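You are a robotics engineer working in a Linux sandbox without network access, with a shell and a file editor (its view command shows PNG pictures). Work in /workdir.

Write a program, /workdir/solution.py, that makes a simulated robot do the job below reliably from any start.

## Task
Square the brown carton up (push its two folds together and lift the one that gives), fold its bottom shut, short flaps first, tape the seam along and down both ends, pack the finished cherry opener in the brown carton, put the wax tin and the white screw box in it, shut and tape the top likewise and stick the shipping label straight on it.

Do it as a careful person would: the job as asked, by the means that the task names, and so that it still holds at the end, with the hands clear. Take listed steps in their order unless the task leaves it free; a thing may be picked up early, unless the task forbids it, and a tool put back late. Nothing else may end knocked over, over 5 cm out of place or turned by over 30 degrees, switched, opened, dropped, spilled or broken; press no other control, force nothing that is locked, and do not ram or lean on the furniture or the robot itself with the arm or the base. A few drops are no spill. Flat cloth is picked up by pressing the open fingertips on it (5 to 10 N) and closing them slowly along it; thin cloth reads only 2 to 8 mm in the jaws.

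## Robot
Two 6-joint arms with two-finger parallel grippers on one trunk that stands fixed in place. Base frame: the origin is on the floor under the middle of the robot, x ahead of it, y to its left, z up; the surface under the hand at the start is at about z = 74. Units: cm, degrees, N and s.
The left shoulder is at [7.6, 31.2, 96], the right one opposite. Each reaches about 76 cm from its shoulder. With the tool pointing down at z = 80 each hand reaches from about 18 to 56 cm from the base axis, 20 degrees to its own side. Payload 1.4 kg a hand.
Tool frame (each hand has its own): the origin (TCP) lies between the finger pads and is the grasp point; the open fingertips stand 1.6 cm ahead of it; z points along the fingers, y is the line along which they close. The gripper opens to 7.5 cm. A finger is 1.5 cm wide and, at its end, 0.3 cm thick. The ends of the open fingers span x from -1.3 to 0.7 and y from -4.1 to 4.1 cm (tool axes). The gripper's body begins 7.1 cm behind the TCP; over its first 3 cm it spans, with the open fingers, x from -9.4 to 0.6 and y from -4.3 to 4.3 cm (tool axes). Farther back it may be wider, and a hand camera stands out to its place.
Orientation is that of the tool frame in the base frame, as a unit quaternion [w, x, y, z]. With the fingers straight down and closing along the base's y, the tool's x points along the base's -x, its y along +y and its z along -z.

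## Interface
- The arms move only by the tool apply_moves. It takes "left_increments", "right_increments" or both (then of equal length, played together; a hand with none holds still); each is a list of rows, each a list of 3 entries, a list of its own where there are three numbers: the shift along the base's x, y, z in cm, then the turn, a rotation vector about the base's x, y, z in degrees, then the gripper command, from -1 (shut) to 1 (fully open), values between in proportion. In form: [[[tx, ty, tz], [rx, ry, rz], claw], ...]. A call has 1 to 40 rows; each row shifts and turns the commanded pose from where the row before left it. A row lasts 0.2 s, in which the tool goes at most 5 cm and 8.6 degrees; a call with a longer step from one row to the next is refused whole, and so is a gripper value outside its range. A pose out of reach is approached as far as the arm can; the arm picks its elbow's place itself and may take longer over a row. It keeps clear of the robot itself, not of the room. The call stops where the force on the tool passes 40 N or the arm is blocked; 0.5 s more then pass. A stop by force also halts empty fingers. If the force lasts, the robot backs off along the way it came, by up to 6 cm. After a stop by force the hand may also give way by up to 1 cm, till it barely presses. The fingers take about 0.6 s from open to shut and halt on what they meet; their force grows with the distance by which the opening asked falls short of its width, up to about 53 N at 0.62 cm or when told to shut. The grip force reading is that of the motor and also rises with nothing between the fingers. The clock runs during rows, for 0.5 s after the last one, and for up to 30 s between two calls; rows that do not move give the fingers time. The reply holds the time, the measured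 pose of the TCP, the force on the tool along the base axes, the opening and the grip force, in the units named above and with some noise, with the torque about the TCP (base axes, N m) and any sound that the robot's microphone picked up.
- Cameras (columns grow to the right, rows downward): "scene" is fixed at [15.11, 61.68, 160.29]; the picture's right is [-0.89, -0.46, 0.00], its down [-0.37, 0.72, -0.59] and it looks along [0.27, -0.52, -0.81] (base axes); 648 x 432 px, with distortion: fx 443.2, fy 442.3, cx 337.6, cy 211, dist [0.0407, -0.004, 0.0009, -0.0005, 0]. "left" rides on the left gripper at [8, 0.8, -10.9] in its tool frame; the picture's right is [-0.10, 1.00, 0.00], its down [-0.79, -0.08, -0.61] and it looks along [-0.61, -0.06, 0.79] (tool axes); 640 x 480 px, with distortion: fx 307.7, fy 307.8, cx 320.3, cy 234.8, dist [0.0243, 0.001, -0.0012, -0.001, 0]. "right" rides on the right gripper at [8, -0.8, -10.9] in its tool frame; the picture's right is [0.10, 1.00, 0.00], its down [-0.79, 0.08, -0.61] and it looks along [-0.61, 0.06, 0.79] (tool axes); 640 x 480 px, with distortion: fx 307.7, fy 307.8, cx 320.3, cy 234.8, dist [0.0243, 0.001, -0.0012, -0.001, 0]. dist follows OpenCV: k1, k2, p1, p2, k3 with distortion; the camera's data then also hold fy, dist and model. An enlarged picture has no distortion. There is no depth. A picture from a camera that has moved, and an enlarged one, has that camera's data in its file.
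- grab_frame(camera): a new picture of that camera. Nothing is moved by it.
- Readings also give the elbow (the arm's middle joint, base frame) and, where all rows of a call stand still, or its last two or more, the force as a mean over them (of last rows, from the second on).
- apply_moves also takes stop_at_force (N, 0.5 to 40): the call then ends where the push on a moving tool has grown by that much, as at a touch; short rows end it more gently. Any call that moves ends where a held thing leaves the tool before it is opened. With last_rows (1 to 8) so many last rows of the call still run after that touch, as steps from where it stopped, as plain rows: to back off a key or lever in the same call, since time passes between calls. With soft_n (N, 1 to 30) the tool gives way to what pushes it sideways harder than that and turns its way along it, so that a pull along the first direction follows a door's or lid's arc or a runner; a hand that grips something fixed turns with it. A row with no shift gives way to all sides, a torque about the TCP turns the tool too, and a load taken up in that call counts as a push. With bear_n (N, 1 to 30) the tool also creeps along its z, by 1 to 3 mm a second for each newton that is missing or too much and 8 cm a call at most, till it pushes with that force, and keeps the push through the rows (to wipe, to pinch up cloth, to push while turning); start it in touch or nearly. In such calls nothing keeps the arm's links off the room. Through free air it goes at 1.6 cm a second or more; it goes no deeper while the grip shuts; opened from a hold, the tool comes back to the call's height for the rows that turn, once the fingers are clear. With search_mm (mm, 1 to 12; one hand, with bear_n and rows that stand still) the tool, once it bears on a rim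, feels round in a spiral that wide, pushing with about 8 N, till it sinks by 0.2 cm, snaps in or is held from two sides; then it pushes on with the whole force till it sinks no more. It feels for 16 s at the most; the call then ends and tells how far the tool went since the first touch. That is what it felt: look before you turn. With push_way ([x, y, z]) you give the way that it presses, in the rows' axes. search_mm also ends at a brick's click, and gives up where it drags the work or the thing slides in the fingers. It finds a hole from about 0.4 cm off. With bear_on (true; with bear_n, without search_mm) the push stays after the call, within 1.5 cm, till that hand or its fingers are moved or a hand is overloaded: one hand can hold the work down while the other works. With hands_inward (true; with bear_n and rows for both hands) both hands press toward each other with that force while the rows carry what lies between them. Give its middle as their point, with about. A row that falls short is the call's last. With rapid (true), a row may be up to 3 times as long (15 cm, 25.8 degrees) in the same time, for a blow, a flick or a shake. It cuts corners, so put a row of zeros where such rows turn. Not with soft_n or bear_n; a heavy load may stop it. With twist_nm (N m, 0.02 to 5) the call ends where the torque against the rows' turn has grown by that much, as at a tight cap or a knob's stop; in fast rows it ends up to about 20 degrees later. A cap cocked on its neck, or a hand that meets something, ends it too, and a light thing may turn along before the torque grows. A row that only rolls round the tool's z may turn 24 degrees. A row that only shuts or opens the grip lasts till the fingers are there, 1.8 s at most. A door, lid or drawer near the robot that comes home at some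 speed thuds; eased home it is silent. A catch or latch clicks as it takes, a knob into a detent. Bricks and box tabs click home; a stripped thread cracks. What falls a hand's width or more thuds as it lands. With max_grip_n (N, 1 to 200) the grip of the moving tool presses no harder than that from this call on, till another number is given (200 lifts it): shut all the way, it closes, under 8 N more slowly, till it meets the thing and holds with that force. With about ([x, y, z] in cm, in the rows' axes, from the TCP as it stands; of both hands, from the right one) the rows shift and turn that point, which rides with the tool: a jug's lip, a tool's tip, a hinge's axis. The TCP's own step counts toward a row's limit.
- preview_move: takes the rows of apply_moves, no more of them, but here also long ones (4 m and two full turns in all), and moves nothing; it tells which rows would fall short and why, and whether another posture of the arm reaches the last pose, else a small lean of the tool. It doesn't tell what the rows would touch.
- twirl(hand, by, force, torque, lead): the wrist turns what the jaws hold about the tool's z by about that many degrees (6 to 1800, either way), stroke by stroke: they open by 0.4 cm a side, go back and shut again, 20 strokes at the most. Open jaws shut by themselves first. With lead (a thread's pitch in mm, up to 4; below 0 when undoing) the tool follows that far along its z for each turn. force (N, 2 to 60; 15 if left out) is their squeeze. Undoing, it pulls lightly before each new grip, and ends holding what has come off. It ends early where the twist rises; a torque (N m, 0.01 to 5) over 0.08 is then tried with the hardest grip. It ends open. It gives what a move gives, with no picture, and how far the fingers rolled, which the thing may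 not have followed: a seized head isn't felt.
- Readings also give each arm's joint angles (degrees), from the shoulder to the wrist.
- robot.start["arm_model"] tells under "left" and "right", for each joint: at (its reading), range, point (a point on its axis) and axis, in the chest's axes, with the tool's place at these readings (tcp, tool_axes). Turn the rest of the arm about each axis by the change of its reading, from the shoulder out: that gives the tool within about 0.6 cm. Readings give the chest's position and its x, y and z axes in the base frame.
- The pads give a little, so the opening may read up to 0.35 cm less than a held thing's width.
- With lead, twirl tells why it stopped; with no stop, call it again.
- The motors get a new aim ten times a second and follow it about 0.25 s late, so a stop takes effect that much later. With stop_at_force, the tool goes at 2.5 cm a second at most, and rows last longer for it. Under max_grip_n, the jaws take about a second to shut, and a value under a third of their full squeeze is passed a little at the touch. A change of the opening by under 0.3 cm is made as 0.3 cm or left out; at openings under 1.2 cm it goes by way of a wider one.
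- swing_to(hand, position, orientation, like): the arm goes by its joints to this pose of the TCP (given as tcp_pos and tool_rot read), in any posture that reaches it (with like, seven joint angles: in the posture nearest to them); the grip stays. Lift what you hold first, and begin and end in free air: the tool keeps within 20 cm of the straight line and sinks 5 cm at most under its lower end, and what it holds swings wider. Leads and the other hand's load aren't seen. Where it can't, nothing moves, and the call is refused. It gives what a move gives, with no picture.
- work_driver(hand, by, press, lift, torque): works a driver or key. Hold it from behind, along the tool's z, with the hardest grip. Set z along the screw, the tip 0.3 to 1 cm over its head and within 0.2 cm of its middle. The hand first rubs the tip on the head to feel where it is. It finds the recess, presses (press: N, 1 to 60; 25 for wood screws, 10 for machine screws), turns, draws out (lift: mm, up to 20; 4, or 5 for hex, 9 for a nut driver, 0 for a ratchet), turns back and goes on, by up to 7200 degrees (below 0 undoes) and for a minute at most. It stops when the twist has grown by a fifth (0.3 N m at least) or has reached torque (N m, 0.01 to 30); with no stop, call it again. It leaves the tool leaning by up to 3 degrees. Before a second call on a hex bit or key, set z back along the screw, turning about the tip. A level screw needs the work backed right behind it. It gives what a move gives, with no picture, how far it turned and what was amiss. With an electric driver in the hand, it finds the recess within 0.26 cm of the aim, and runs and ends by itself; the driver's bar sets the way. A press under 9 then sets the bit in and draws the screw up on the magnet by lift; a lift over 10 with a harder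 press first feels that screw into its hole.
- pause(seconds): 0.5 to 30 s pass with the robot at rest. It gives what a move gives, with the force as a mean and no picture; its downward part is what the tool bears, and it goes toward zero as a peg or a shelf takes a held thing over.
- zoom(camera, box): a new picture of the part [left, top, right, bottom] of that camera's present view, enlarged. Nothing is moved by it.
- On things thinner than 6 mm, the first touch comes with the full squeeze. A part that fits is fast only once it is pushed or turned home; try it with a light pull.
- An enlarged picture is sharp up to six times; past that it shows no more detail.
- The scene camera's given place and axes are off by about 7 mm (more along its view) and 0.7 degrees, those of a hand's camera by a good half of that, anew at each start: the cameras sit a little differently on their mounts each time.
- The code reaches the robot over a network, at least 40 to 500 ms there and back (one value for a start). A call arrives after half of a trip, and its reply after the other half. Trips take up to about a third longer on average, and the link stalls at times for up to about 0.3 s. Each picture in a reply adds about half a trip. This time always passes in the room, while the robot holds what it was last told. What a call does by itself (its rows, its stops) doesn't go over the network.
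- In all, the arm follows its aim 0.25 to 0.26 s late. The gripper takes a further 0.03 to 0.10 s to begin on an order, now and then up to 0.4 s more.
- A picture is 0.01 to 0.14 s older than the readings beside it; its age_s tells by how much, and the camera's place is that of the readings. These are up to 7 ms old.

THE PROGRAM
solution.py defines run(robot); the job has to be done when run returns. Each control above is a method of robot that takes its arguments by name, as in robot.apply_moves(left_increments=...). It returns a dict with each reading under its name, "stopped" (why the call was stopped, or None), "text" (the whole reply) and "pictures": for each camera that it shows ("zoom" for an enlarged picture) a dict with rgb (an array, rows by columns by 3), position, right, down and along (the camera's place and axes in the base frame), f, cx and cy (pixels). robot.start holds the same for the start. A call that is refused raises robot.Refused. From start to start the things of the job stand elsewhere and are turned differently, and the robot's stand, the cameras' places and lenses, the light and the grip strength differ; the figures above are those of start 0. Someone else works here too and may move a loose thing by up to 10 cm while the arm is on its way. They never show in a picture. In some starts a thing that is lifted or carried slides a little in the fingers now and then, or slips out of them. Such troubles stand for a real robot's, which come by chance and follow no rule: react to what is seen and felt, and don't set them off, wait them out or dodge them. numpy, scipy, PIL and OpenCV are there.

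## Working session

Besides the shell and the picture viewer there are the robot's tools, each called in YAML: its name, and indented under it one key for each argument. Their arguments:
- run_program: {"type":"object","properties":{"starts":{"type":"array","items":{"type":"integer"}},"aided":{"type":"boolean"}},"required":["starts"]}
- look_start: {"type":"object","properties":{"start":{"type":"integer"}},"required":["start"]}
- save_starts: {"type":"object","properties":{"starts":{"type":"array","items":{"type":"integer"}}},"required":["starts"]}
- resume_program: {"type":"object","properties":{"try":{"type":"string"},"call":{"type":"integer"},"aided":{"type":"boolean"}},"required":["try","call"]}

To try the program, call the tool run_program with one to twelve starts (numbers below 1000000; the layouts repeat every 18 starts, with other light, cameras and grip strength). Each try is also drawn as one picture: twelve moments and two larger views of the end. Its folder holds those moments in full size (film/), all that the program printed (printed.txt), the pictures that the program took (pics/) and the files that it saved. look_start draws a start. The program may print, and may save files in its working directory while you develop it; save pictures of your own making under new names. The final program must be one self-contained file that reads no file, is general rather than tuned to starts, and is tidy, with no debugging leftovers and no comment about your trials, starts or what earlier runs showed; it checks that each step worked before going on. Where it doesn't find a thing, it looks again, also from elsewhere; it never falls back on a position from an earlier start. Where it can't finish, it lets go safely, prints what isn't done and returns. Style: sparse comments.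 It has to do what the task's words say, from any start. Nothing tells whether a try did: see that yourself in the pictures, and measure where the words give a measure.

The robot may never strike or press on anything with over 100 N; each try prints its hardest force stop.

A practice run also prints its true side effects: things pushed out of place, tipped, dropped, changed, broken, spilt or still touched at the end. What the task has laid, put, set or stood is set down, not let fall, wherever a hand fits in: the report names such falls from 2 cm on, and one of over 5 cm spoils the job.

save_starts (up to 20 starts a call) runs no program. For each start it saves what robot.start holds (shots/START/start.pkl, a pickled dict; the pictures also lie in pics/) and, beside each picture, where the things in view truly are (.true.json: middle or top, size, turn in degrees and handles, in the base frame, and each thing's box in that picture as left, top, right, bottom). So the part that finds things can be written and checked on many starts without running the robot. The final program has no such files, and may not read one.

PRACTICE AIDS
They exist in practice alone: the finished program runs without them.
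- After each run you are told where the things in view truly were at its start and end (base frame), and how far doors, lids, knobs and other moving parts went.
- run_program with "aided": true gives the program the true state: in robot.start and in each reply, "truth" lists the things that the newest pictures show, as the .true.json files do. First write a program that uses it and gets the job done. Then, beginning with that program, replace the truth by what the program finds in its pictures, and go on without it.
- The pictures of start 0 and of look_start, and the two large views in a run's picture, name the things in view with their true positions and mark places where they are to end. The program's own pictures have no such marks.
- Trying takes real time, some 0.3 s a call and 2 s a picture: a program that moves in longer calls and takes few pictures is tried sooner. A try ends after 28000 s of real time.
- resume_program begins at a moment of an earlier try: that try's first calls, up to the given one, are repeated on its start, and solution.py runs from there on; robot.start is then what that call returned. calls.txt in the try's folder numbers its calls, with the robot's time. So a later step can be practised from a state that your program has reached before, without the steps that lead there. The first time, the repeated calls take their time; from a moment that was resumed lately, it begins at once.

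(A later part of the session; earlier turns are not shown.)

```bash
cd /workdir; ls runs/114_start284 runs/114_start284/pics | tr '\n' ' ' | sed 's/[0-9]*_[a-z]*.json //g'; cat dev/pm.py; head -5 runs/114_start284/calls.txt; cat src/60_carton.py
```

```text
runs/114_start284: calls.txt film film.png pics printed.txt solution.py  runs/114_start284/pics: 000_left.png 000_right.png 000_scene.png 005_left.png 007_left.png 010_left.png 012_left.png 015_left.png 017_left.png 020_left.png 022_left.png 026_right.png 029_right.png 031_right.png 034_right.png 036_right.png 039_right.png 041_right.png 044_right.png 049_left.png 051_right.png 055_left.png 056_right.png 064_left.png 066_right.png 070_left.png 071_right.png 086_left.png 088_right.png 092_left.png 093_right.png 107_left.png 109_right.png 115_left.png 117_right.png 123_left.png 125_right.png 131_left.png 133_right.png 138_left.png 140_right.png 146_left.png 148_right.png """pm.py RUN START:N,N,... : montage of program pictures"""
import sys,glob,cv2,numpy as np
ims=[]
for a in sys.argv[2:]:
    s,ns=a.split(':')
    for n in ns.split(','):
        im=cv2.resize(cv2.imread(glob.glob(f'/workdir/runs/{int(sys.argv[1]):03d}_start{s}/pics/{int(n):03d}_*.png')[0]),(400,300),interpolation=cv2.INTER_AREA); cv2.putText(im,f'{s} {n}',(4,18),0,.6,(0,0,255),2); ims.append(im)
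while len(ims)%4: ims.append(ims[0]*0)
cv2.imwrite('/workdir/dev/m.png',np.vstack([np.hstack(ims[i:i+4]) for i in range(0,len(ims),4)]))
1 2.4 s apply_moves
2 4.8 s apply_moves
3 7.8 s apply_moves
4 8.1 s grab_frame
5 11.4 s apply_moves


# ---------------------------------------------------------------- the carton

WORK_SPOT = vec(37, 0)
RISE = {1: HIGH / 2 + FLAP, 0: LYING, -1: HIGH / 2 + BOARD}  # by quarter turns: bottom up, lying, upright
SHEAR, FLAPS, LONG_FLAPS, SHORT_FLAPS = 3, [4, 5, 6, 7], [4, 6], [5, 7]
FORK = 2.0  # with one fingertip on the table, this opening sets the other level with the raised fold


def lean(arm, pitch, inward, camera=1):
    """A hand set by its fingertips, leaning in from its own side, the camera outside (1) or inside (-1)."""
    return ry(pitch) @ rz(-arm.side * inward) @ ry(90) @ rz(90 * arm.side * camera) @ BY_TIP


def lower_fold(shear, x):
    return at(x, (LONG + WIDE * sincos(shear)[1]) / 2)


def edge_points(solids):
    ends = np.vstack([corners([solid])[solid.edges] for solid in solids])
    points = np.linspace(ends[:, 0], ends[:, 1], 7).reshape(-1, 3)
    return points[np.unique(np.round(points / 1.5), axis=0, return_index=True)[1]]


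class Carton(Eyes):
    """Shapes and turns the carton. Its state: x, y, yaw, shear, and the four flaps of the end in work."""

    def __init__(self, robot):
        super().__init__(robot)
        self.state, self.turns, self.sealed, self.packed, self.doubted = None, 0, False, {}, None

    def look_round(self):
        self.state = np.r_[self.survey(), FLAT, np.zeros(4)]

    def shape(self, shear, flaps):
        return carton_solids(shear, *(([90] * 4, flaps) if self.sealed else (flaps, [0] * 4)))

    def standing(self, state, turns):
        return placed(on_table(state) @ at(z=RISE[turns]) @ ry(90 * turns), self.shape(state[SHEAR], state[FLAPS]))

    def note_carton(self, part=slice(0), value=0):
        self.state[part] = value
        self.room["carton"] = self.standing(self.state, self.turns)
        for name, pose in self.packed.items():
            self.room["carton"] += placed(on_table(self.state) @ pose, KINDS[name].bulk)

    @property
    def mouth(self):
        """The middle of the upper end, at the long flaps' hinges."""
        return on_table(self.state) @ at(z=RISE[self.turns] + HIGH / 2)

    def long_flap(self, side):
        return 5 + side * self.turns

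    def flap_angle(self, views, solids, flap, expected):
        """The angle at which a flap's rim lies best on the edges of brown patches."""
        own, end, length = solids[3 * (flap - 4) + 1 + self.sealed], 2 * self.sealed - 1, (LONG, WIDE)[flap % 2]
        rim = np.vstack([vec(FLAP, np.linspace(0.8, length - 0.8, 20)), vec(*grid(np.linspace(3, 7.6, 6), (0.15, length - 0.15)))])
        angles = np.arange(-6, 103, 3)
        frames = own.frame @ ry(end * (expected - angles))
        rim, face = (apply(frames, vec(end * p[:, 0], p[:, 1], 0)) for p in (rim, np.clip(rim, 0.8, (FLAP - 0.7, length - 0.8))))
        total, count = 0, 0
        for view in views:
            uv, eye = view.project(rim), pos(view.pose)
            edge_on = np.abs(unit(apply(inv(frames), eye))[:, 2:]) < 0.07 * (expected > 75)  # a shut flap's hinge would pass for its rim
            seen = view.sees(rim) & (norm(rim - eye, axis=2) > 15) & ~edge_on
            seen &= ~np.any([behind(rim, eye, solid) for solid in solids if solid is not own], 0)
            total += (seen * sample(view.edges(), uv) * sample(brown(*view.tones()), view.project(face))).sum(1)
            count += seen.sum(1)
        shut = 0.6 * (angles == 90) * (expected > 75)  # a shut flap shows hardly any rim
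        score = np.maximum(total / np.maximum(count, 12), shut) + 0.1 * ramp(np.abs(angles - expected), 16, 8)
        weight = ramp(score - score.max(), -0.15, 0) * (np.abs(angles - angles[score.argmax()]) < 10)
        return weight @ angles / weight.sum()

    def fit_carton(self, views, state, turns, flaps=(), shear=2, reaches=(36, 24, 14, 8, 5, 4)):
        """The state that fits the views best, and the match. Each camera may wobble a little."""
        cameras = [view.pose for view in views]
        inside = [block((-7.5, 7.5), (-14, 14), (1, HIGH))] if turns else []

        def model(x):
            for view, camera, wobble in zip(views, cameras, x[8:].reshape(-1, 3)):
                view.pose = camera @ at(z=-30) @ turn(wobble) @ at(z=30)
            return {brown: self.standing(x, turns) + placed(on_table(x), inside)}

        wobbles = np.tile((0.25, 0.25, 0.4), len(views))
        spread = np.r_[3, 3, 8, shear, np.ones(4), wobbles]
        x, match = fit(views, model, np.r_[state, 0 * wobbles], spread, reaches)
        if len(flaps):
            x[flaps] = [self.flap_angle(views, model(x)[brown], flap, x[flap]) for flap in flaps]
            x, match = fit(views, model, np.r_[x[:8], 0 * wobbles], spread, reaches[1:])
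        model(np.r_[state, 0 * wobbles])
        return x[:8], match

    def see_carton(self, flaps=(), shears=(), tipped=False, glances=()):
        """Measure the carton and the flaps named, and return the views. It may have other shears, or have tipped."""
        eyes = [arm for arm in self.arms if not arm.load] * 2
        sides = [turns for turns in RISE if tipped and turns != self.turns and (self.sealed or turns >= 0)]
        guesses = [(np.r_[self.state[:3] + shift, shear, self.state[FLAPS]], turns)
                   for shift in sorted(vec(*grid([0, -8, 8], [0, -8, 8], [0, -30, 30])), key=norm)
                   for turns in (self.turns, *sides) for shear in (self.state[SHEAR], *shears)]
        for span, count, least in (((32, 46), len(guesses) // 3, 0.72), ((40, 55), len(guesses), 0.58)):
            views = [self.look(arm, corners(self.room["carton"]), span, vec(x, 0.6 * arm.side, 0.9), 30, ("carton",))
                     for arm, x in zip(eyes, (0, -0.45))] + list(glances)
            best = (0,)
            for k, (state, turns) in enumerate(guesses[:count]):
                if best[0] < 0.75:
                    state, match = self.fit_carton(views, state, turns, flaps, 15 if shears else 1 if self.sealed else 4)
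                    best = max(best, (match - 0.05 * (turns != self.turns) - 0.02 * (k > 0), state, turns), key=lambda b: b[0])
            if best[0] > least:
                _, self.state, self.turns = best
                self.note_carton()
                return views
        raise Trouble("the carton was not found")

    def confirm_carton(self):
        """A last glance from where the hands hover. A doubt that a full look has laid to rest is not raised again."""
        views = [self.snap(arm) for arm in self.arms if not arm.load]
        state, match = self.fit_carton(views, self.state, self.turns, reaches=(30, 16, 10, 7))
        doubted, self.doubted = self.doubted, None
        if (match < 0.4 or norm(state[:2] - self.state[:2]) > 2.3) and (doubted is None or norm(doubted - self.state[:2]) > 1):
            self.doubted = self.state[:2].copy()
            raise Trouble("the carton is not where it was")

    def gap(self, points, skip=("carton",)):
        """The least gap between each stack of points and what stands on or over the table."""
        solids = [PLATFORM] + [s for name, parts in self.room.items() if name not in ("top", *skip) for s in parts]
        return np.min([distance(points, solid).min(-1) for solid in solids], 0)

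    def footing(self, spots):
        """By how much the standing carton would keep within the table's near edge at each spot."""
        return apply(inv(self.place["table"]), spots)[..., 0] + TABLE_HALF[0] - LYING

    def fold_pose(self, arm, frame, shear, gap=0, fork=FORK):
        """The left fingertips on the lower fold, which is the frame's origin; the right ones on the fold that rises."""
        if arm is self.left:
            slant = np.interp(shear, (20, 95, 120), (22, 35, 58))
            return frame @ at(0, 0.3 + gap, 0.15 + 0.7 * ramp(shear, 25, 50)) @ rx(-slant) @ DOWN @ BY_TIP
        s, c = sincos(shear)
        fold = frame @ at(0, -LONG - WIDE * c - gap, BOARD + WIDE * s - (0 if fork else 0.7))
        return fold @ rx(np.interp(shear, (12, 110), (21, 50)) if fork else 5) @ DOWN @ BY_TIP @ at(y=-fork / 2 - 0.3)

    def rate_folds(self, frames, shears, fork=FORK):
        return np.min([self.rate(arm, self.fold_pose(arm, frames[:, None], vec(*shears), 0.9, fork), 1.5,
                                 skip=("carton", "arms", "top"), width=width) for arm, width in zip(self.arms, (0, fork))], (0, 2))

    def along_folds(self, spots, shears, fork=FORK):
        """How well the hands can work the folds at each spot, and where along them; near their ends a finger may slip off."""
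        xs = vec(-5, -4, -2.5, 0, 2.5, 4, 5)
        merits = np.array([self.rate_folds(spots @ lower_fold(shears[0], x), shears, fork) - 0.3 * (x / 5) ** 4 for x in xs])
        return merits.max(0), xs[merits.argmax(0)]

    def pinch(self, frames, shear, force, press=0, gap=0):
        s, c = sincos(shear)
        push = unit(vec(0, LONG + WIDE * c, -WIDE * s)) * vec(force)
        self.move(self.left.way(self.fold_pose(self.left, frames, shear, gap), vec(0, -push[..., 1], -press)),
                  self.right.way(self.fold_pose(self.right, frames, shear, gap, self.right.width),
                                 push - vec(0, 0, press * ramp(shear, 10, 4))), step=0.8)

    def take_folds(self, shear, fork, x):
        """Set the fingertips against both folds; returns the lower fold's frame."""
        frame = on_table(self.state) @ lower_fold(shear, x)
        for arm, width in zip(self.arms, (0, fork)):
            self.travel(arm, at(z=7) @ self.fold_pose(arm, frame, shear, 0.9, fork), width)
        self.confirm_carton()
        self.pinch(frame, shear, 0, 3, 0.9)
        if max((arm.pose - arm.goal)[2, 3] for arm in self.arms) > 0.9:
            raise Trouble("a fingertip came down on something")
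        self.pinch(frame @ at(y=0.9), shear, vec(0, 7), 3)
        return frame @ at(y=0.9)

    def leave_folds(self, frame, shear, x):
        self.note_carton(slice(4), (*pos(frame @ inv(lower_fold(shear, x)))[:2], yaw(frame), shear))
        self.move(*[arm.way(at(0, arm.side, [1, 3]) @ arm.goal) for arm in self.arms])

    def square_up(self):
        shears = FLAT, 30, 60, 88
        self.see_carton(shears=shears)
        if self.state[SHEAR] < 7:
            self.slide_flat()
        if self.state[SHEAR] < 81:
            self.bend_walls(FLAT if self.state[SHEAR] < 7 else self.state[SHEAR])
            self.see_carton(shears=shears)
        if self.state[SHEAR] < 81:
            raise Trouble("the carton is not square")

    def slide_flat(self):
        """Bring the flat carton to where there is room to raise it."""
        spots = on_table(np.c_[self.state[:3], grid(np.arange(29, 44), self.state[1] + np.arange(-10, 11), np.arange(-8, 9, 4))])
        x = self.along_folds(spots[:1], [FLAT], 0)[1][0]
        sweep = edge_points(sum((placed(at(0, y, LYING), carton_solids(shear)) for y, shear in ((0, FLAT), (-4, FLAT), (WIDE / 2, 90))), []))
        merit = np.min([self.along_folds(spots, (FLAT, 30, 60))[0], self.rate_folds(spots @ lower_fold(FLAT, x), [FLAT], 0) + 0.3,
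                        self.gap(apply(spots, sweep)) / 2, self.footing(pos(spots))], 0)
        k = np.argmax(merit - (norm(pos(spots)[:, :2] - (WORK_SPOT[0], self.state[1]), axis=1) + np.abs(yaw(spots))) / 50)
        if merit[0] < merit[k] - 0.2:
            first, last = self.take_folds(FLAT, 0, x), spots[k] @ lower_fold(FLAT, x)
            self.pinch(at(z=[0.7, 0.7, 0, 0]) @ [first, last, last, last], FLAT, vec(7, 7, 7, 0))
            self.leave_folds(last, FLAT, x)
            self.see_carton(shears=[30])

    def bend_walls(self, shear):
        """Push the two folds together, lift the one that gives, and bend the walls past square, since they spring back."""
        x = self.along_folds(on_table(self.state)[None], (shear, 30, 60))[1][0]
        frame = self.take_folds(shear, FORK, x)
        squeeze = (10, 20, 35, 60, 130), (20, 14, 9, 7, 5)
        angles = np.linspace(shear, max(shear, 45), 14)
        self.pinch(frame, angles, np.interp(angles, *squeeze), 2 * ramp(angles, 35, 15))
        if not -4.5 < norm(pos(self.left.pose - self.right.pose)) - norm(pos(self.left.goal - self.right.goal)) < 2.2:
            self.pinch(frame, angles[::-1], 6)
            raise Trouble("the folds did not give")

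        shifts = np.arange(-14.0, 1)
        merit = np.minimum(self.rate_folds(at(y=shifts) @ frame, [130]), self.rate_folds(at(0, shifts, 3) @ frame, [86]))
        shift = shifts[np.argmax(merit - np.abs(frame[1, 3] - LONG / 2 + shifts - WORK_SPOT[1]) / 25)]
        angles = np.linspace(angles[-1], 127, 20)
        frames = at(y=shift * ramp(angles, angles[0], 108)) @ frame
        self.pinch(frames, angles, np.interp(angles, *squeeze))
        self.pause(7)
        self.pinch(frames[-1], vec(116, 106, 96, 86), vec(4, 3, 2, 0))
        self.leave_folds(frames[-1], 88, x)

    def best_spot(self, near, turns):
        """The nearest spot that leaves room round the square carton."""
        shifts = vec(*grid(np.arange(-8, 9, 0.5), np.arange(-4, 5)), 0)
        spots, points = vec(*near[:2], 0) + shifts, edge_points(self.standing(np.r_[0, 0, 0, 90, self.state[FLAPS]], turns))
        room = np.minimum(self.gap(points + spots[:, None]), 2 * self.footing(spots))
        return spots[np.argmax(np.minimum(room, 3) - 0.1 * norm(shifts, axis=1))]

    def centre_carton(self, within=2.5):
        self.slide_carton(self.best_spot(WORK_SPOT, self.turns), within)

    def slide_carton(self, spot, within):
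        if norm(spot[:2] - self.state[:2]) > within or abs(self.state[2]) > 2.5 * within:
            self.carry(spot, self.turns)

    def turning_spots(self, near, turns):
        """Where the next quarter turn is best begun and ended."""
        best = (-9,)
        for spot in [near] + sorted(vec(*grid([34, 37, 40], [-6, -3, 0, 3])), key=lambda p: norm(p - WORK_SPOT)):
            if best[0] < 0.55:
                ends = self.best_spot(spot, self.turns), self.best_spot(spot, turns)
                best = max(best, (self.plan_carry(*ends, turns)[0], ends), key=lambda b: b[0])
        return best[1]

    def turn_carton(self, turns):
        self.see_carton(tipped=True)
        while self.turns != turns:
            wanted = self.turns + np.sign(turns - self.turns)
            start, end = self.turning_spots(self.state, wanted)
            if self.plan_carry(self.state[:3], end, wanted)[0] < 0.4:
                self.slide_carton(start, 1)
            self.carry(end, wanted)
            if self.turns != wanted:
                raise Trouble("the carton did not turn over")

    def turn_upright(self):
        self.sealed = True
        self.note_carton(FLAPS, 0)
        self.turn_carton(-1)

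    def plan_carry(self, start, end, turns):
        """How well both open hands can take the carton from spot to spot with at most a quarter turn, and their ways."""
        turning = turns - self.turns
        shares = vec(0, 0, 0.25, 0.5, 0.75, 1, 1)
        tilts, points = ry(90 * (self.turns + turning * shares)), edge_points(self.shape(90, self.state[FLAPS]))
        lift = vec(0, 2, 2, 2, 2, 2, 0) * abs(turning)
        path = on_table((start + np.outer(shares, end - start)).T) @ at(z=lift - apply(tilts, points)[..., 2].min(1)) @ tilts
        shifts = np.arange(-6, 6.1, 0.5)[:, None]
        gaps = np.minimum(self.gap(apply(at(shifts * (lift > 0)) @ path, points)), 2.5)
        shifts = shifts[(gaps - 0.1 * np.abs(shifts)).argmax(0), 0]
        path = at(shifts) @ path @ inv(tilts[3]) @ at(z=2.5 if turning else 1)

        path = path[[0, 0, 0, 1, 2, 3, 4, 5, 6, 6, 6]]
        apart, squeeze = np.r_[2, np.zeros(9), 2], np.r_[0, 0, np.ones(7), 0, 0]
        pitch, inward, camera = grid(np.arange(50, 101, 5), (50, 56, 63, 72), (-1, 1))
        rating, ways = gaps.max(0).min() / 1.5, []
        for arm in self.arms:
            options = path @ at(y=arm.side * (LONG / 2 + 0.6 + apart)) @ lean(arm, pitch, inward + 2 * camera, camera)[:, None]
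            push = squeeze[:, None] * (0.7 * EZ - 8 * arm.side * path[:, :3, 1])
            own, k = self.best(arm, options, push=push, skip=("carton", "arms"), width=OPEN)
            rating, ways = min(rating, own), ways + [(arm, options[k], push)]
        return rating, ways

    def carry(self, spot, turns):
        rating, ways = self.plan_carry(self.state[:3], spot, turns)
        if rating < -0.1 - self.daring:
            raise Trouble("there is no room to take hold of the carton")
        for arm, poses, _ in ways:
            self.travel(arm, poses[0], OPEN)
        self.confirm_carton()
        self.settle(*self.arms, within=0.3)
        self.move(*[arm.way(poses, push) for arm, poses, push in ways], step=1.0, spin=4)
        self.turns, tipped = turns, turns != self.turns
        self.note_carton(slice(3), spot)
        self.see_carton(tipped=tipped)

    def fold_short_flaps(self):
        """Both at once, and far past level, since they spring back."""
        self.see_carton(SHORT_FLAPS)
        self.centre_carton()
        angles = np.r_[-15:165:10, 166]
        s, c = sincos(angles)
        ways = []
        for arm in self.arms:
            tips = at(0, arm.side * (LONG / 2 - 6 * s + 0.5 * c), 6 * c + 0.5 * s - 0.3)
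            ways.append(self.mouth @ tips @ lean(arm, 85, np.interp(angles, (0, 60, 100, 135, 180), (50, 40, 30, 15, -3))))
            self.travel(arm, ways[-1][0], 0)
        self.confirm_carton()
        self.move(*[arm.way(way, along(self.mouth, vec(0, -2 * arm.side * c, -2 * s))) for arm, way in zip(self.arms, ways)], step=1.3)
        self.pause(6)
        self.move(*[arm.way(way[angles > 30][::-1]) for arm, way in zip(self.arms, ways)])
        self.note_carton(SHORT_FLAPS, 92)
        self.move(*[arm.way(at(0, 4 * arm.side, 2) @ arm.goal) for arm in self.arms])
        self.see_carton(SHORT_FLAPS)
        if self.state[SHORT_FLAPS].min() < 82:
            raise Trouble("a short flap stands up")

    def fold_long_flaps(self):
        self.see_carton(LONG_FLAPS)
        for side in (1, -1):
            flap = self.long_flap(side)
            if self.state[flap] < 42:
                self.centre_carton()
                self.crease(side, max(self.state[flap], 0))
                self.see_carton([flap])
            if self.state[flap] < 42:
                raise Trouble("a long flap stands up")

    def crease(self, side, angle):
        """Fold the near (-1) or far (1) long flap with one hand, while the other props the opposite wall."""
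        (arm, prop), hinge = self.arms[::-side], self.mouth @ at(side * LYING)

        def on_flap(angle, gap=0.3):
            (s, c), radius = sincos(angle), np.interp(angle, (45, 90), (6.4, 5.2))
            return hinge @ at(side * (gap * c - radius * s), 0, radius * c + gap * s), along(hinge, vec(-side * c, 0, -s))

        tips, normals = on_flap(np.r_[angle, np.linspace(angle, 90, 7), 90], np.r_[4.3, [0.3] * 7, 7])
        overhang, slant = grid(np.arange(0, 41, 5), np.arange(25, 46, 5))
        hands, push = lean(arm, 90 - side * overhang, slant), normals * np.c_[[0, 6, *[10] * 6, 0]]
        merits = merit_of(self.rate(arm, tips @ hands[:, None], push=push, skip=("carton", "arms"), width=0).min(1))
        merits, best = merits - np.abs(overhang - 30) / 40 - np.abs(slant - 35) / 60, -np.inf
        for k in np.argsort(-merits)[:16]:
            if merits[k] > best:
                merit, poses = self.prop_poses(prop, -side, push * (-1, -1, 0), arm.aimed_balls(tips @ hands[k], push))
                if merits[k] + min(merit, 0) > best:
                    best, hand, hold = merits[k] + min(merit, 0), hands[k], poses
        self.travel(prop, hold[0], 0)
        self.travel(arm, tips[0] @ hand, 0)
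        self.confirm_carton()
        self.settle(*self.arms, within=0.3)

        def press(angle, force):
            tip, normal = on_flap(angle)
            self.move(arm.way(tip @ hand, force * normal), prop.way(hold[1], force * normal * (-1, -1, 0)), step=0.9)
            x, _, z = apply(inv(hinge) @ arm.pose, TIP)
            return np.degrees(np.arctan2(-side * x, z)) + 3

        force, angle = 6, press(angle, 2.5)
        for _ in range(24):  # the crease gives all at once, so push no harder than it takes to keep it going
            last, angle = angle, press(min(angle + 12, 90), force)
            force = min(force + min(0.08 * (10 - angle + last), 0.7), 13)
            if angle > 75:
                press(90, 9)
                self.pause(10)
                break
        self.move(arm.way(on_flap(min(angle, 90), 7)[0] @ hand), prop.way(hold[0]))
        self.note_carton(self.long_flap(side), 0.62 * min(angle, 84))

    def prop_poses(self, arm, side, push, balls):
        """The best poses before and on the near or far wall, clear of the other arm's balls at each push, and their merit."""
        pitch, slant, roll = grid(np.arange(30, 111, 5), np.arange(15, 76, 5), np.arange(0, 181, 15))
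        spots = self.mouth @ at(side * (LYING + vec(2.5, 0.5)), 0, -1.5)
        options = spots @ (lean(arm, pitch, slant) @ at(*TIP) @ rz(-arm.side * roll) @ BY_TIP)[:, None]
        merit = merit_of(self.rate(arm, options, 1, -8 * side * EX, skip=("arms",), width=0, touch=("carton",)).min(1))
        fair = merit > merit.max() - 3
        merit = merit[fair] - np.maximum(0.5 - ball_gap(*arm.aimed_balls(options[fair, 1:], push), *balls).min(1), 0)
        return merit.max(), options[fair][merit.argmax()]
```

View /workdir/runs/114_start284/film.png

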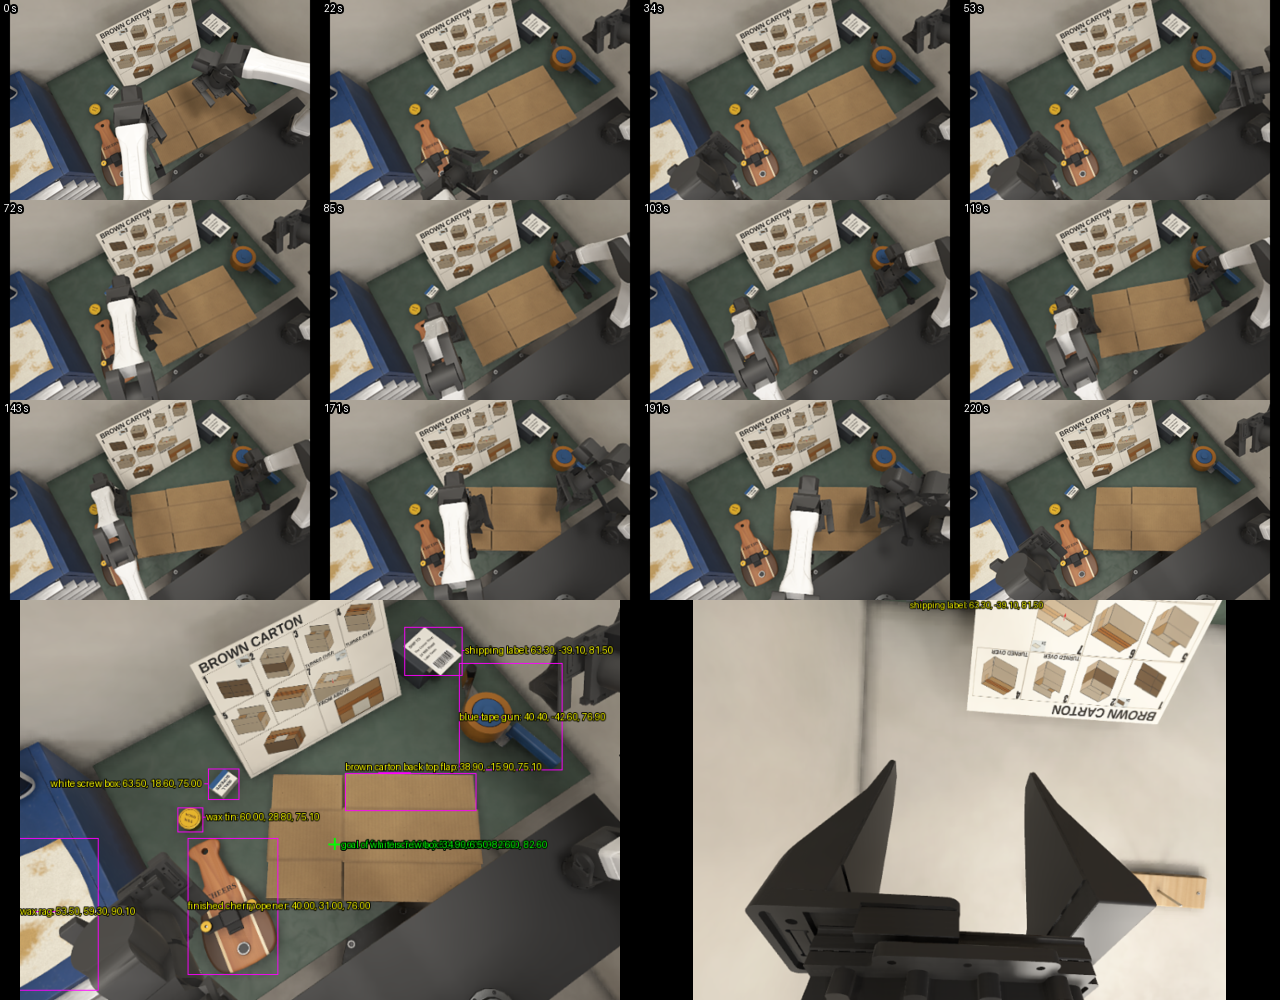

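View /workdir/runs/114_start275/film.png

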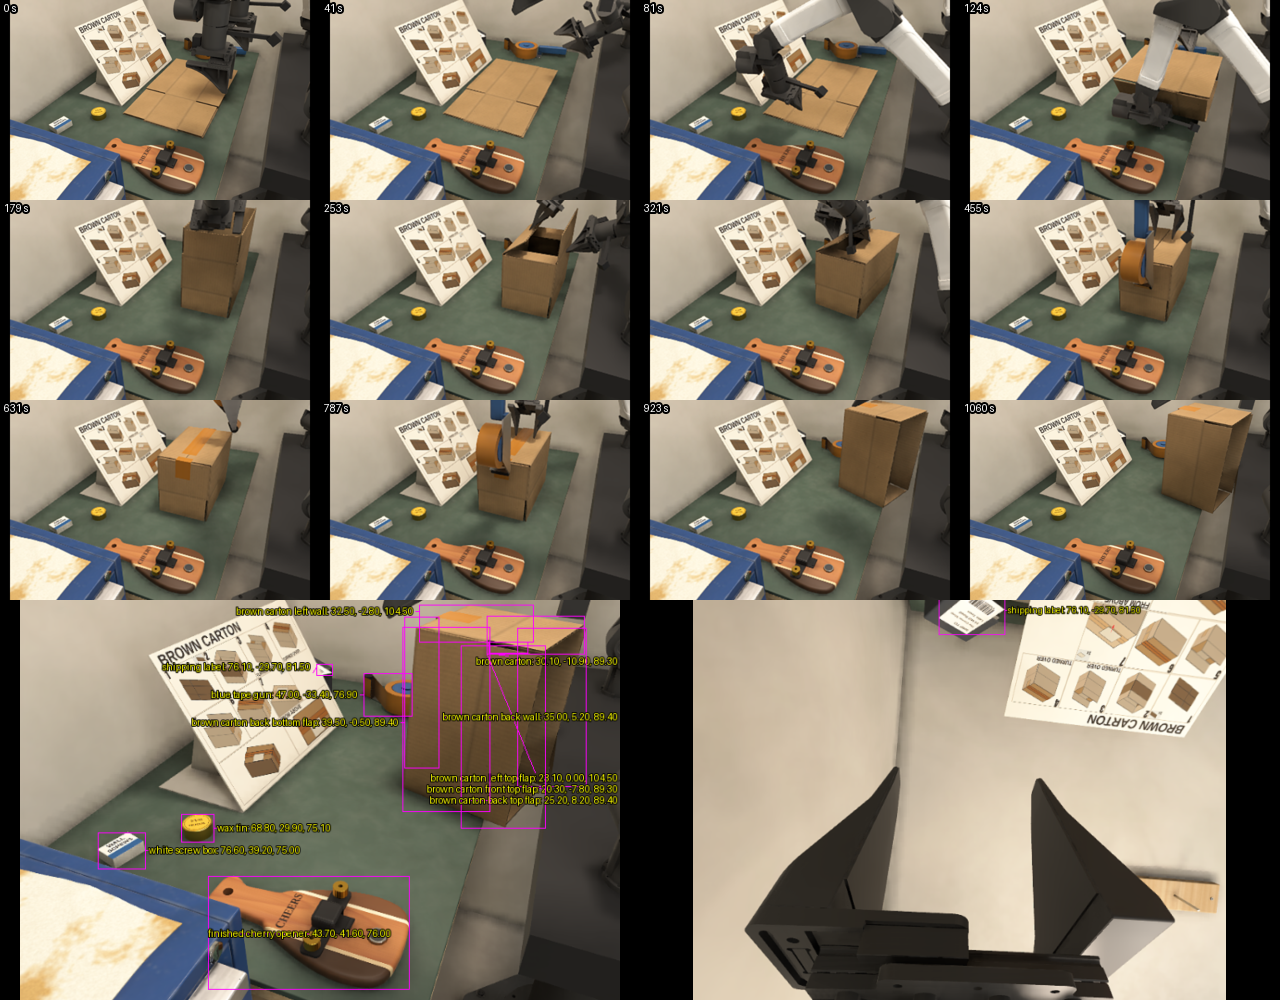

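View /workdir/runs/114_start278/film.png

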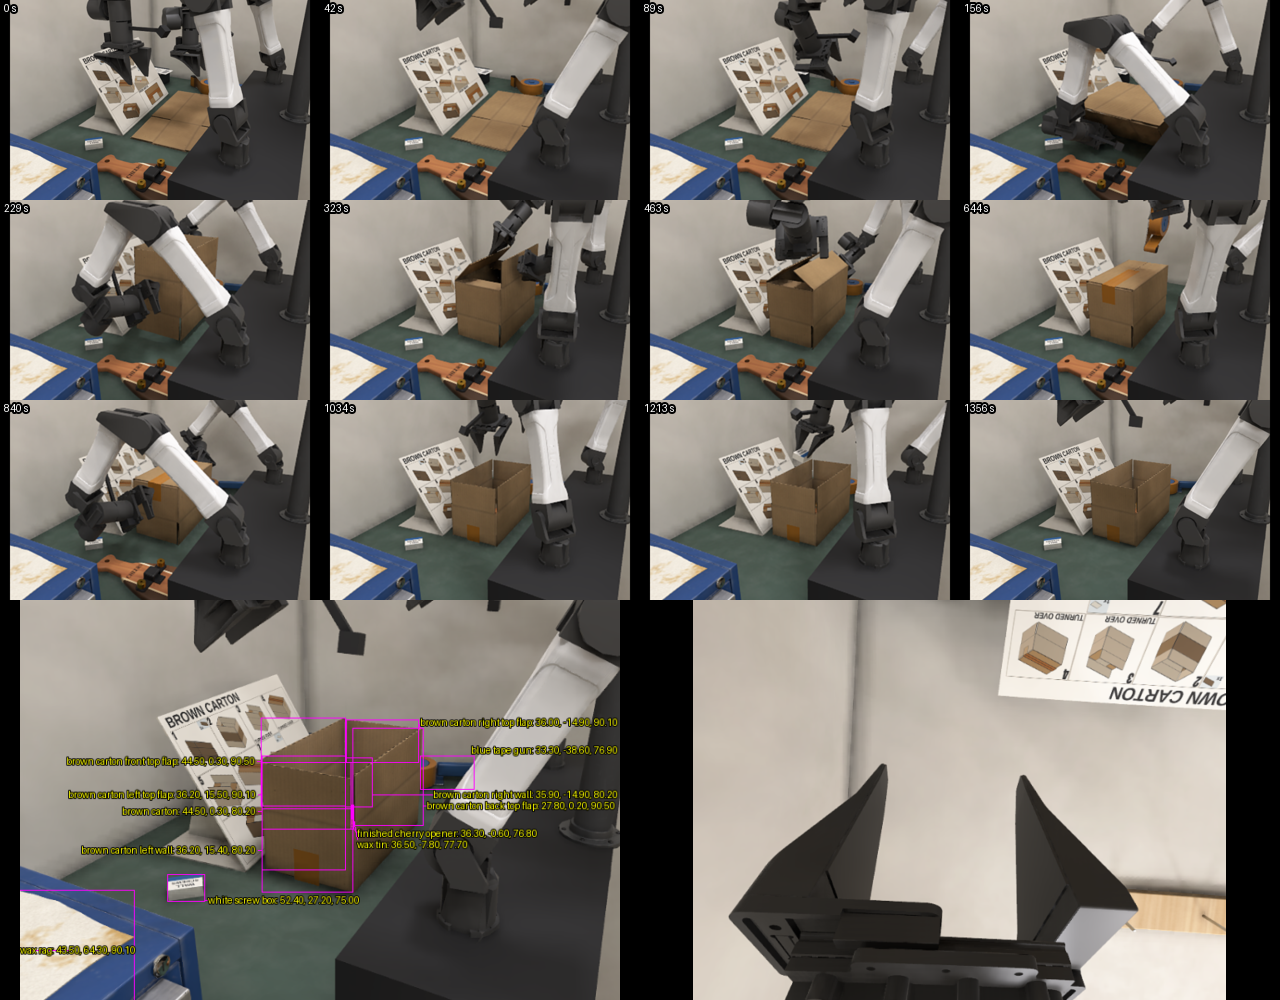

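```bash
cd /workdir && sed -n 44,112p runs/114_start284/calls.txt | awk '{printf "%s:%s%s ",$1,$2,substr($4,1,1)}'; echo; cat runs/114_start284/pics/055_left.json | cut -c1-900; echo; for s in 275 278; do ls runs/114_start$s/pics | grep png | sed 's/.png//; s/_left/l/; s/_right/r/' | awk '$1+0>180' | tr '\n' ' '; echo; done;  sed -n 405,475p runs/114_start278/calls.txt | awk '{printf "%s:%s%s ",$1,$2,substr($4,1,1)}'; echo; sed -n 285,420p runs/114_start275/calls.txt | awk '{printf "%s:%s%s ",$1,$2,substr($4,1,1)}'; dev/py dev/pm.py 114 284:49,51,55,56,64,66,70,71,86,88,92,93,107,109; cat src/30_vision.py | sed -n 1,100p
```

```text
44:81.6g 45:84.5a 46:86.7a 47:89.3a 48:90.5a 49:92.6a 50:93.0g 51:95.2a 52:95.5g 53:97.5a 54:99.2a 55:99.6g 56:100.0g 57:102.8a 58:105.0a 59:112.6a 60:119.2a 61:120.5a 62:122.4a 63:123.2s 64:125.0a 65:125.8s 66:127.7a 67:128.1g 68:130.0a 69:130.4g 70:134.7a 71:136.7a 72:137.1g 73:137.5g 74:140.3a 75:142.6a 76:150.2a 77:156.7a 78:158.0a 79:159.8a 80:160.6s 81:162.4a 82:163.2s 83:165.3a 84:165.7g 85:167.9a 86:168.2g 87:171.2a 88:172.0s 89:172.8s 90:174.2a 91:174.5g 92:176.3a 93:176.6g 94:179.8a 95:180.6s 96:181.4s 97:182.5a 98:182.8g 99:184.2a 100:184.5g 101:187.6a 102:188.4s 103:189.2s 104:190.7a 105:191.1g 106:192.2a 107:192.6g 108:195.2a 109:196.0s 110:196.8s 111:198.2a 112:198.6g 
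{"position": [29.01, 22.3, 92.63], "right": [0.2139, 0.9083, -0.3595], "down": [0.762, 0.0752, 0.6432], "along": [0.6113, -0.4115, -0.676], "f": 307.7, "cx": 320.3, "cy": 234.8, "fy": 307.8, "dist": [0.0243, 0.001, -0.0012, -0.001, 0], "model": "radial", "age_s": 0.034}

185l 187r 189l 191r 193l 196r 199l 200r 204l 206r 208r 218l 229r 231r 233r 235r 267r 277l 279l 281l 283l 310l 320r 336r 338l 340r 342l 344r 349l 351r 353l 355r 358r 368l 379r 381r 383r 385r 410r 426r 428l 430r 432l 434r 437l 439r 444l 446r 448l 450r 452l 454r 459l 461r 464l 466r 468l 470r 475l 477r 479l 481r 483l 485r 491l 493r 495l 497r 499l 501r 506l 508r 510l 512r 514l 516r 522l 524r 526l 528r 530l 532r 
192l 194r 196l 198r 200l 203r 206l 207r 212l 214r 216r 225l 235r 237r 239r 241r 268r 278l 280l 283l 285l 310l 320r 335r 337l 339r 341l 343r 346l 348r 351l 352r 356l 358r 362l 363r 368l 370r 373l 374r 379l 381r 384l 385r 390l 393r 395l 397r 399l 401l 403l 419l 427r 429r 430l 445l 447l 449l 456r 458r 475l 477l 479l 486r 488r 500r 502r 513r 515r 527r 530r 541r 543r 554r 556r 569r 571r 583r 585r 
405:1067.2g 406:1072.2a 407:1078.4a 408:1079.5a 409:1080.7a 410:1081.9a 411:1084.1a 412:1086.8a 413:1088.0a 414:1092.5a 415:1093.7a 416:1095.1a 417:1096.3a 418:1097.5a 419:1102.2a 420:1105.5a 421:1106.2g 422:1110.0a 423:1110.7g 424:1117.7a 425:1118.4g 426:1120.4a 427:1121.5a 428:1123.3a 429:1126.9a 430:1129.0a 431:1133.5a 432:1134.2g 433:1136.0a 434:1136.7g 435:1142.4a 436:1144.4a 437:1146.5a 438:1147.7a 439:1152.0a 440:1156.0a 441:1157.2a 442:1158.4s 443:1159.5s 444:1161.1a 445:1161.8g 446:1163.8a 447:1164.5g 448:1166.2a 449:1168.2a 450:1169.3a 451:1171.5a 452:1175.7a 453:1179.6a 454:1181.0a 455:1182.2s 456:1183.4s 457:1184.9a 458:1185.5g 459:1187.3a 460:1188.0g 461:1189.7a 462:1190.9a 463:1192.9a 464:1194.0a 465:1196.3a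 466:1200.6a 467:1204.6a 468:1205.7a 469:1206.9s 470:1208.1s 471:1210.0a 472:1210.7g 473:1212.7a 474:1213.4g 475:1215.3a 
285:674.6a 286:675.9a 287:677.1a 288:679.6a 289:680.0g 290:683.1a 291:683.5g 292:685.7a 293:686.0g 294:687.9a 295:688.3g 296:690.3a 297:690.6g 298:692.3a 299:693.1s 300:693.9s 301:695.8a 302:696.2g 303:698.0a 304:698.4g 305:699.9a 306:700.2g 307:702.0a 308:702.4g 309:705.9a 310:706.3g 311:707.7a 312:708.5a 313:709.9a 314:710.7a 315:711.9a 316:714.8a 317:719.5a 318:725.2a 319:729.8a 320:730.2g 321:732.1a 322:732.9a 323:733.9a 324:735.9a 325:737.8a 326:738.8a 327:740.4a 328:745.0a 329:748.5a 330:748.9g 331:750.6a 332:750.9g 333:753.6a 334:754.0g 335:759.9a 336:760.2g 337:763.1a 338:764.0a 339:767.5a 340:770.1a 341:771.8a 342:775.0a 343:778.7a 344:782.9a 345:787.1a 346:791.7a 347:793.3a 348:796.4a 349:799.0a 350:801.7a 351:804.3a 352:807.3a 353:809.9a 354:812.5a 355:815.3a 356:819.3a 357:825.5a 358:830.1a 359:830.5g 360:832.4a 361:833.2a 362:834.2a 363:836.2a 364:838.2a 365:839.6a 366:841.2a 367:847.3a 368:848.9a 369:850.6a 370:853.5a 371:854.8a 372:856.1a 373:857.2a 374:860.0a 375:860.3g 376:863.5a 377:863.8g 378:866.1a 379:866.5g 380:868.2a 381:868.5g 382:871.1a 383:871.5g 384:875.9a 385:876.3g 386:877.6a 387:878.0g 388:889.1a 389:890.0s 390:890.8s 391:892.2a 392:892.6g 393:894.1a 394:894.5g 395:896.0a 396:896.4g 397:898.4a 398:898.7g 399:903.1a 400:903.5g 401:905.3a 402:905.6g 403:915.9a 404:916.7s 405:917.5s 406:919.2a 407:919.6g 408:921.0a 409:921.4g 410:923.1a 411:923.5g 412:925.0a 413:925.4g 414:929.5a 415:929.9g 416:931.2a 417:931.6g 418:941.8a 419:942.6s 420:943.4s 

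# ---------------------------------------------------------------- pictures

def hand_solids(opening):
    finger = np.array([(0.7, 0, 1.6), (-1.3, 0, 1.6), (-1.3, 0.4, 1.6), (0.7, 0.4, 1.6), (0.8, 0, -7.1),
                       (-9.4, 0, -7.1), (0.8, 2.8, -6.5), (0.8, 2.6, -4.5), (-4, 3, -5)]) + (0, opening / 2, 0)
    return [block((-9.5, 1.5), (-5.75, 5.75), (-14.7, -6.9))] + [Solid(HERE, finger * (1, s, 1), None) for s in (1, -1)]


class View:
    """An undistorted picture with the pose of its camera."""

    def __init__(self, picture, cast=(0, 0)):
        self.f, self.mid, self.cast = picture["f"], vec(picture["cx"], picture["cy"]), cast
        ideal = np.array([[self.f, 0, self.mid[0]], [0, self.f, self.mid[1]], [0, 0, 1]])
        lens = ideal.copy()
        lens[1, 1] = picture.get("fy", self.f)
        height, width = picture["rgb"].shape[:2]
        u, v = cv2.initUndistortRectifyMap(lens, np.array(picture.get("dist", [0.0] * 5)), None, ideal, (width, height), cv2.CV_32F)
        rgb = cv2.remap(np.ascontiguousarray(picture["rgb"]), u, v, cv2.INTER_LINEAR, borderMode=cv2.BORDER_REPLICATE)
        self.rgb = cv2.GaussianBlur(rgb, (0, 0), 0.8)
        self.size = vec(width, height)
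        self.hidden = self.rim = (u < 0) | (v < 0) | (u > width - 1) | (v > height - 1)
        ahead = unit(vec(*picture["along"]))
        down = unit(np.cross(ahead, picture["right"]))
        self.pose = at(*picture["position"])
        self.pose[:3, :3] = vec(np.cross(down, ahead), down, ahead)

    def tones(self):
        """Log ratios of red to green and of green to blue, and brightness."""
        r, g, b = cv2.split(np.log(self.rgb + np.float32(6)))
        return r - g - np.float32(self.cast[0]), g - b - np.float32(self.cast[1]), np.exp(np.maximum(np.maximum(r, g), b)) - 6

    def edges(self):
        light = np.log(self.rgb[..., 0] + np.float32(20))
        return ramp(cv2.morphologyEx(light, cv2.MORPH_GRADIENT, np.ones((5, 5))), 0.12, 0.24)

    def project(self, points):
        d = (points - pos(self.pose)) @ self.pose[:3, :3]
        return self.mid + self.f * d[..., :2] / np.maximum(d[..., 2:], 1e-3)

    def sees(self, points):
        return sample(self.hidden, self.project(points), 1.0) == 0

    def ray(self, uv):
        xy = (uv - self.mid) / self.f
        return along(self.pose, vec(xy[..., 0], xy[..., 1], 1))

    def paint(self, solids, grow=0):
        mask = np.zeros(self.rim.shape, np.uint8)
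        for solid in solids:
            points = corners([solid])
            depth = (points - pos(self.pose)) @ self.pose[:3, 2] - 1
            ahead, behind = points[depth > 0], points[depth <= 0]
            if len(ahead):
                share = depth[depth > 0][:, None] / (depth[depth > 0][:, None] - depth[depth <= 0])
                cuts = ahead[:, None] + (behind - ahead[:, None]) * share[..., None]
                uv = self.project(np.vstack([ahead, cuts.reshape(-1, 3)]))
                cv2.fillConvexPoly(mask, cv2.convexHull(np.round(uv * 8).astype(np.int32)), 1, shift=3)
        return (cv2.dilate(mask, np.ones((2 * grow + 1,) * 2, np.uint8)) if grow else mask) > 0

    def paint_balls(self, centres, radii):
        mask = np.zeros(self.rim.shape, np.uint8)
        depths = (centres - pos(self.pose)) @ self.pose[:3, 2]
        for uv, radius, depth in zip(self.project(centres), radii, depths):
            if depth > radius:
                cv2.circle(mask, (int(uv[0]), int(uv[1])), int(self.f * radius / depth) + 4, 1, -1)
        return mask > 0


def sample(image, uv, outside=0.0):
    places = np.clip(uv, -9, 9999).astype(np.float32).reshape(-1, uv.shape[-2], 2)
    got = cv2.remap(np.asarray(image, np.float32), places, None, cv2.INTER_LINEAR, borderValue=outside)
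    return got.reshape(uv.shape[:-1] + image.shape[2:])


def shown(views, colour, points):
    """For each point, how well the views that see it agree with a colour, and how many do see it."""
    total, count = 0, 0
    for view in views:
        seen = view.sees(points)
        total, count = total + seen * sample(colour(*view.tones()), view.project(points)), count + seen
    return total / np.maximum(count, 1), count


def outline(view, solids, pitch=6):
    """Points on the solids' common silhouette, as corner pairs and shares between them, with outward normals."""
    points = corners(solids)
    firsts = np.cumsum([0] + [len(s.corners) for s in solids])
    edges = np.vstack([s.edges + k for s, k in zip(solids, firsts)])
    span = norm(np.diff(view.project(points)[edges], axis=1)[:, 0], axis=1)
    count = np.clip(np.round(span / pitch), span > 2.5, 80).astype(int)
    pairs = np.repeat(edges, count, axis=0)
    share = np.concatenate([(np.arange(n) + 0.5) / max(n, 1) for n in count])[:, None]
    a, b = points[pairs[:, 0]], points[pairs[:, 1]]
    marks = a + (b - a) * share
    uv = view.project(marks)
    normal = unit((view.project(marks + (b - a) * 1e-3) - uv)[:, ::-1] * (1, -1))
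    if not len(uv):
```

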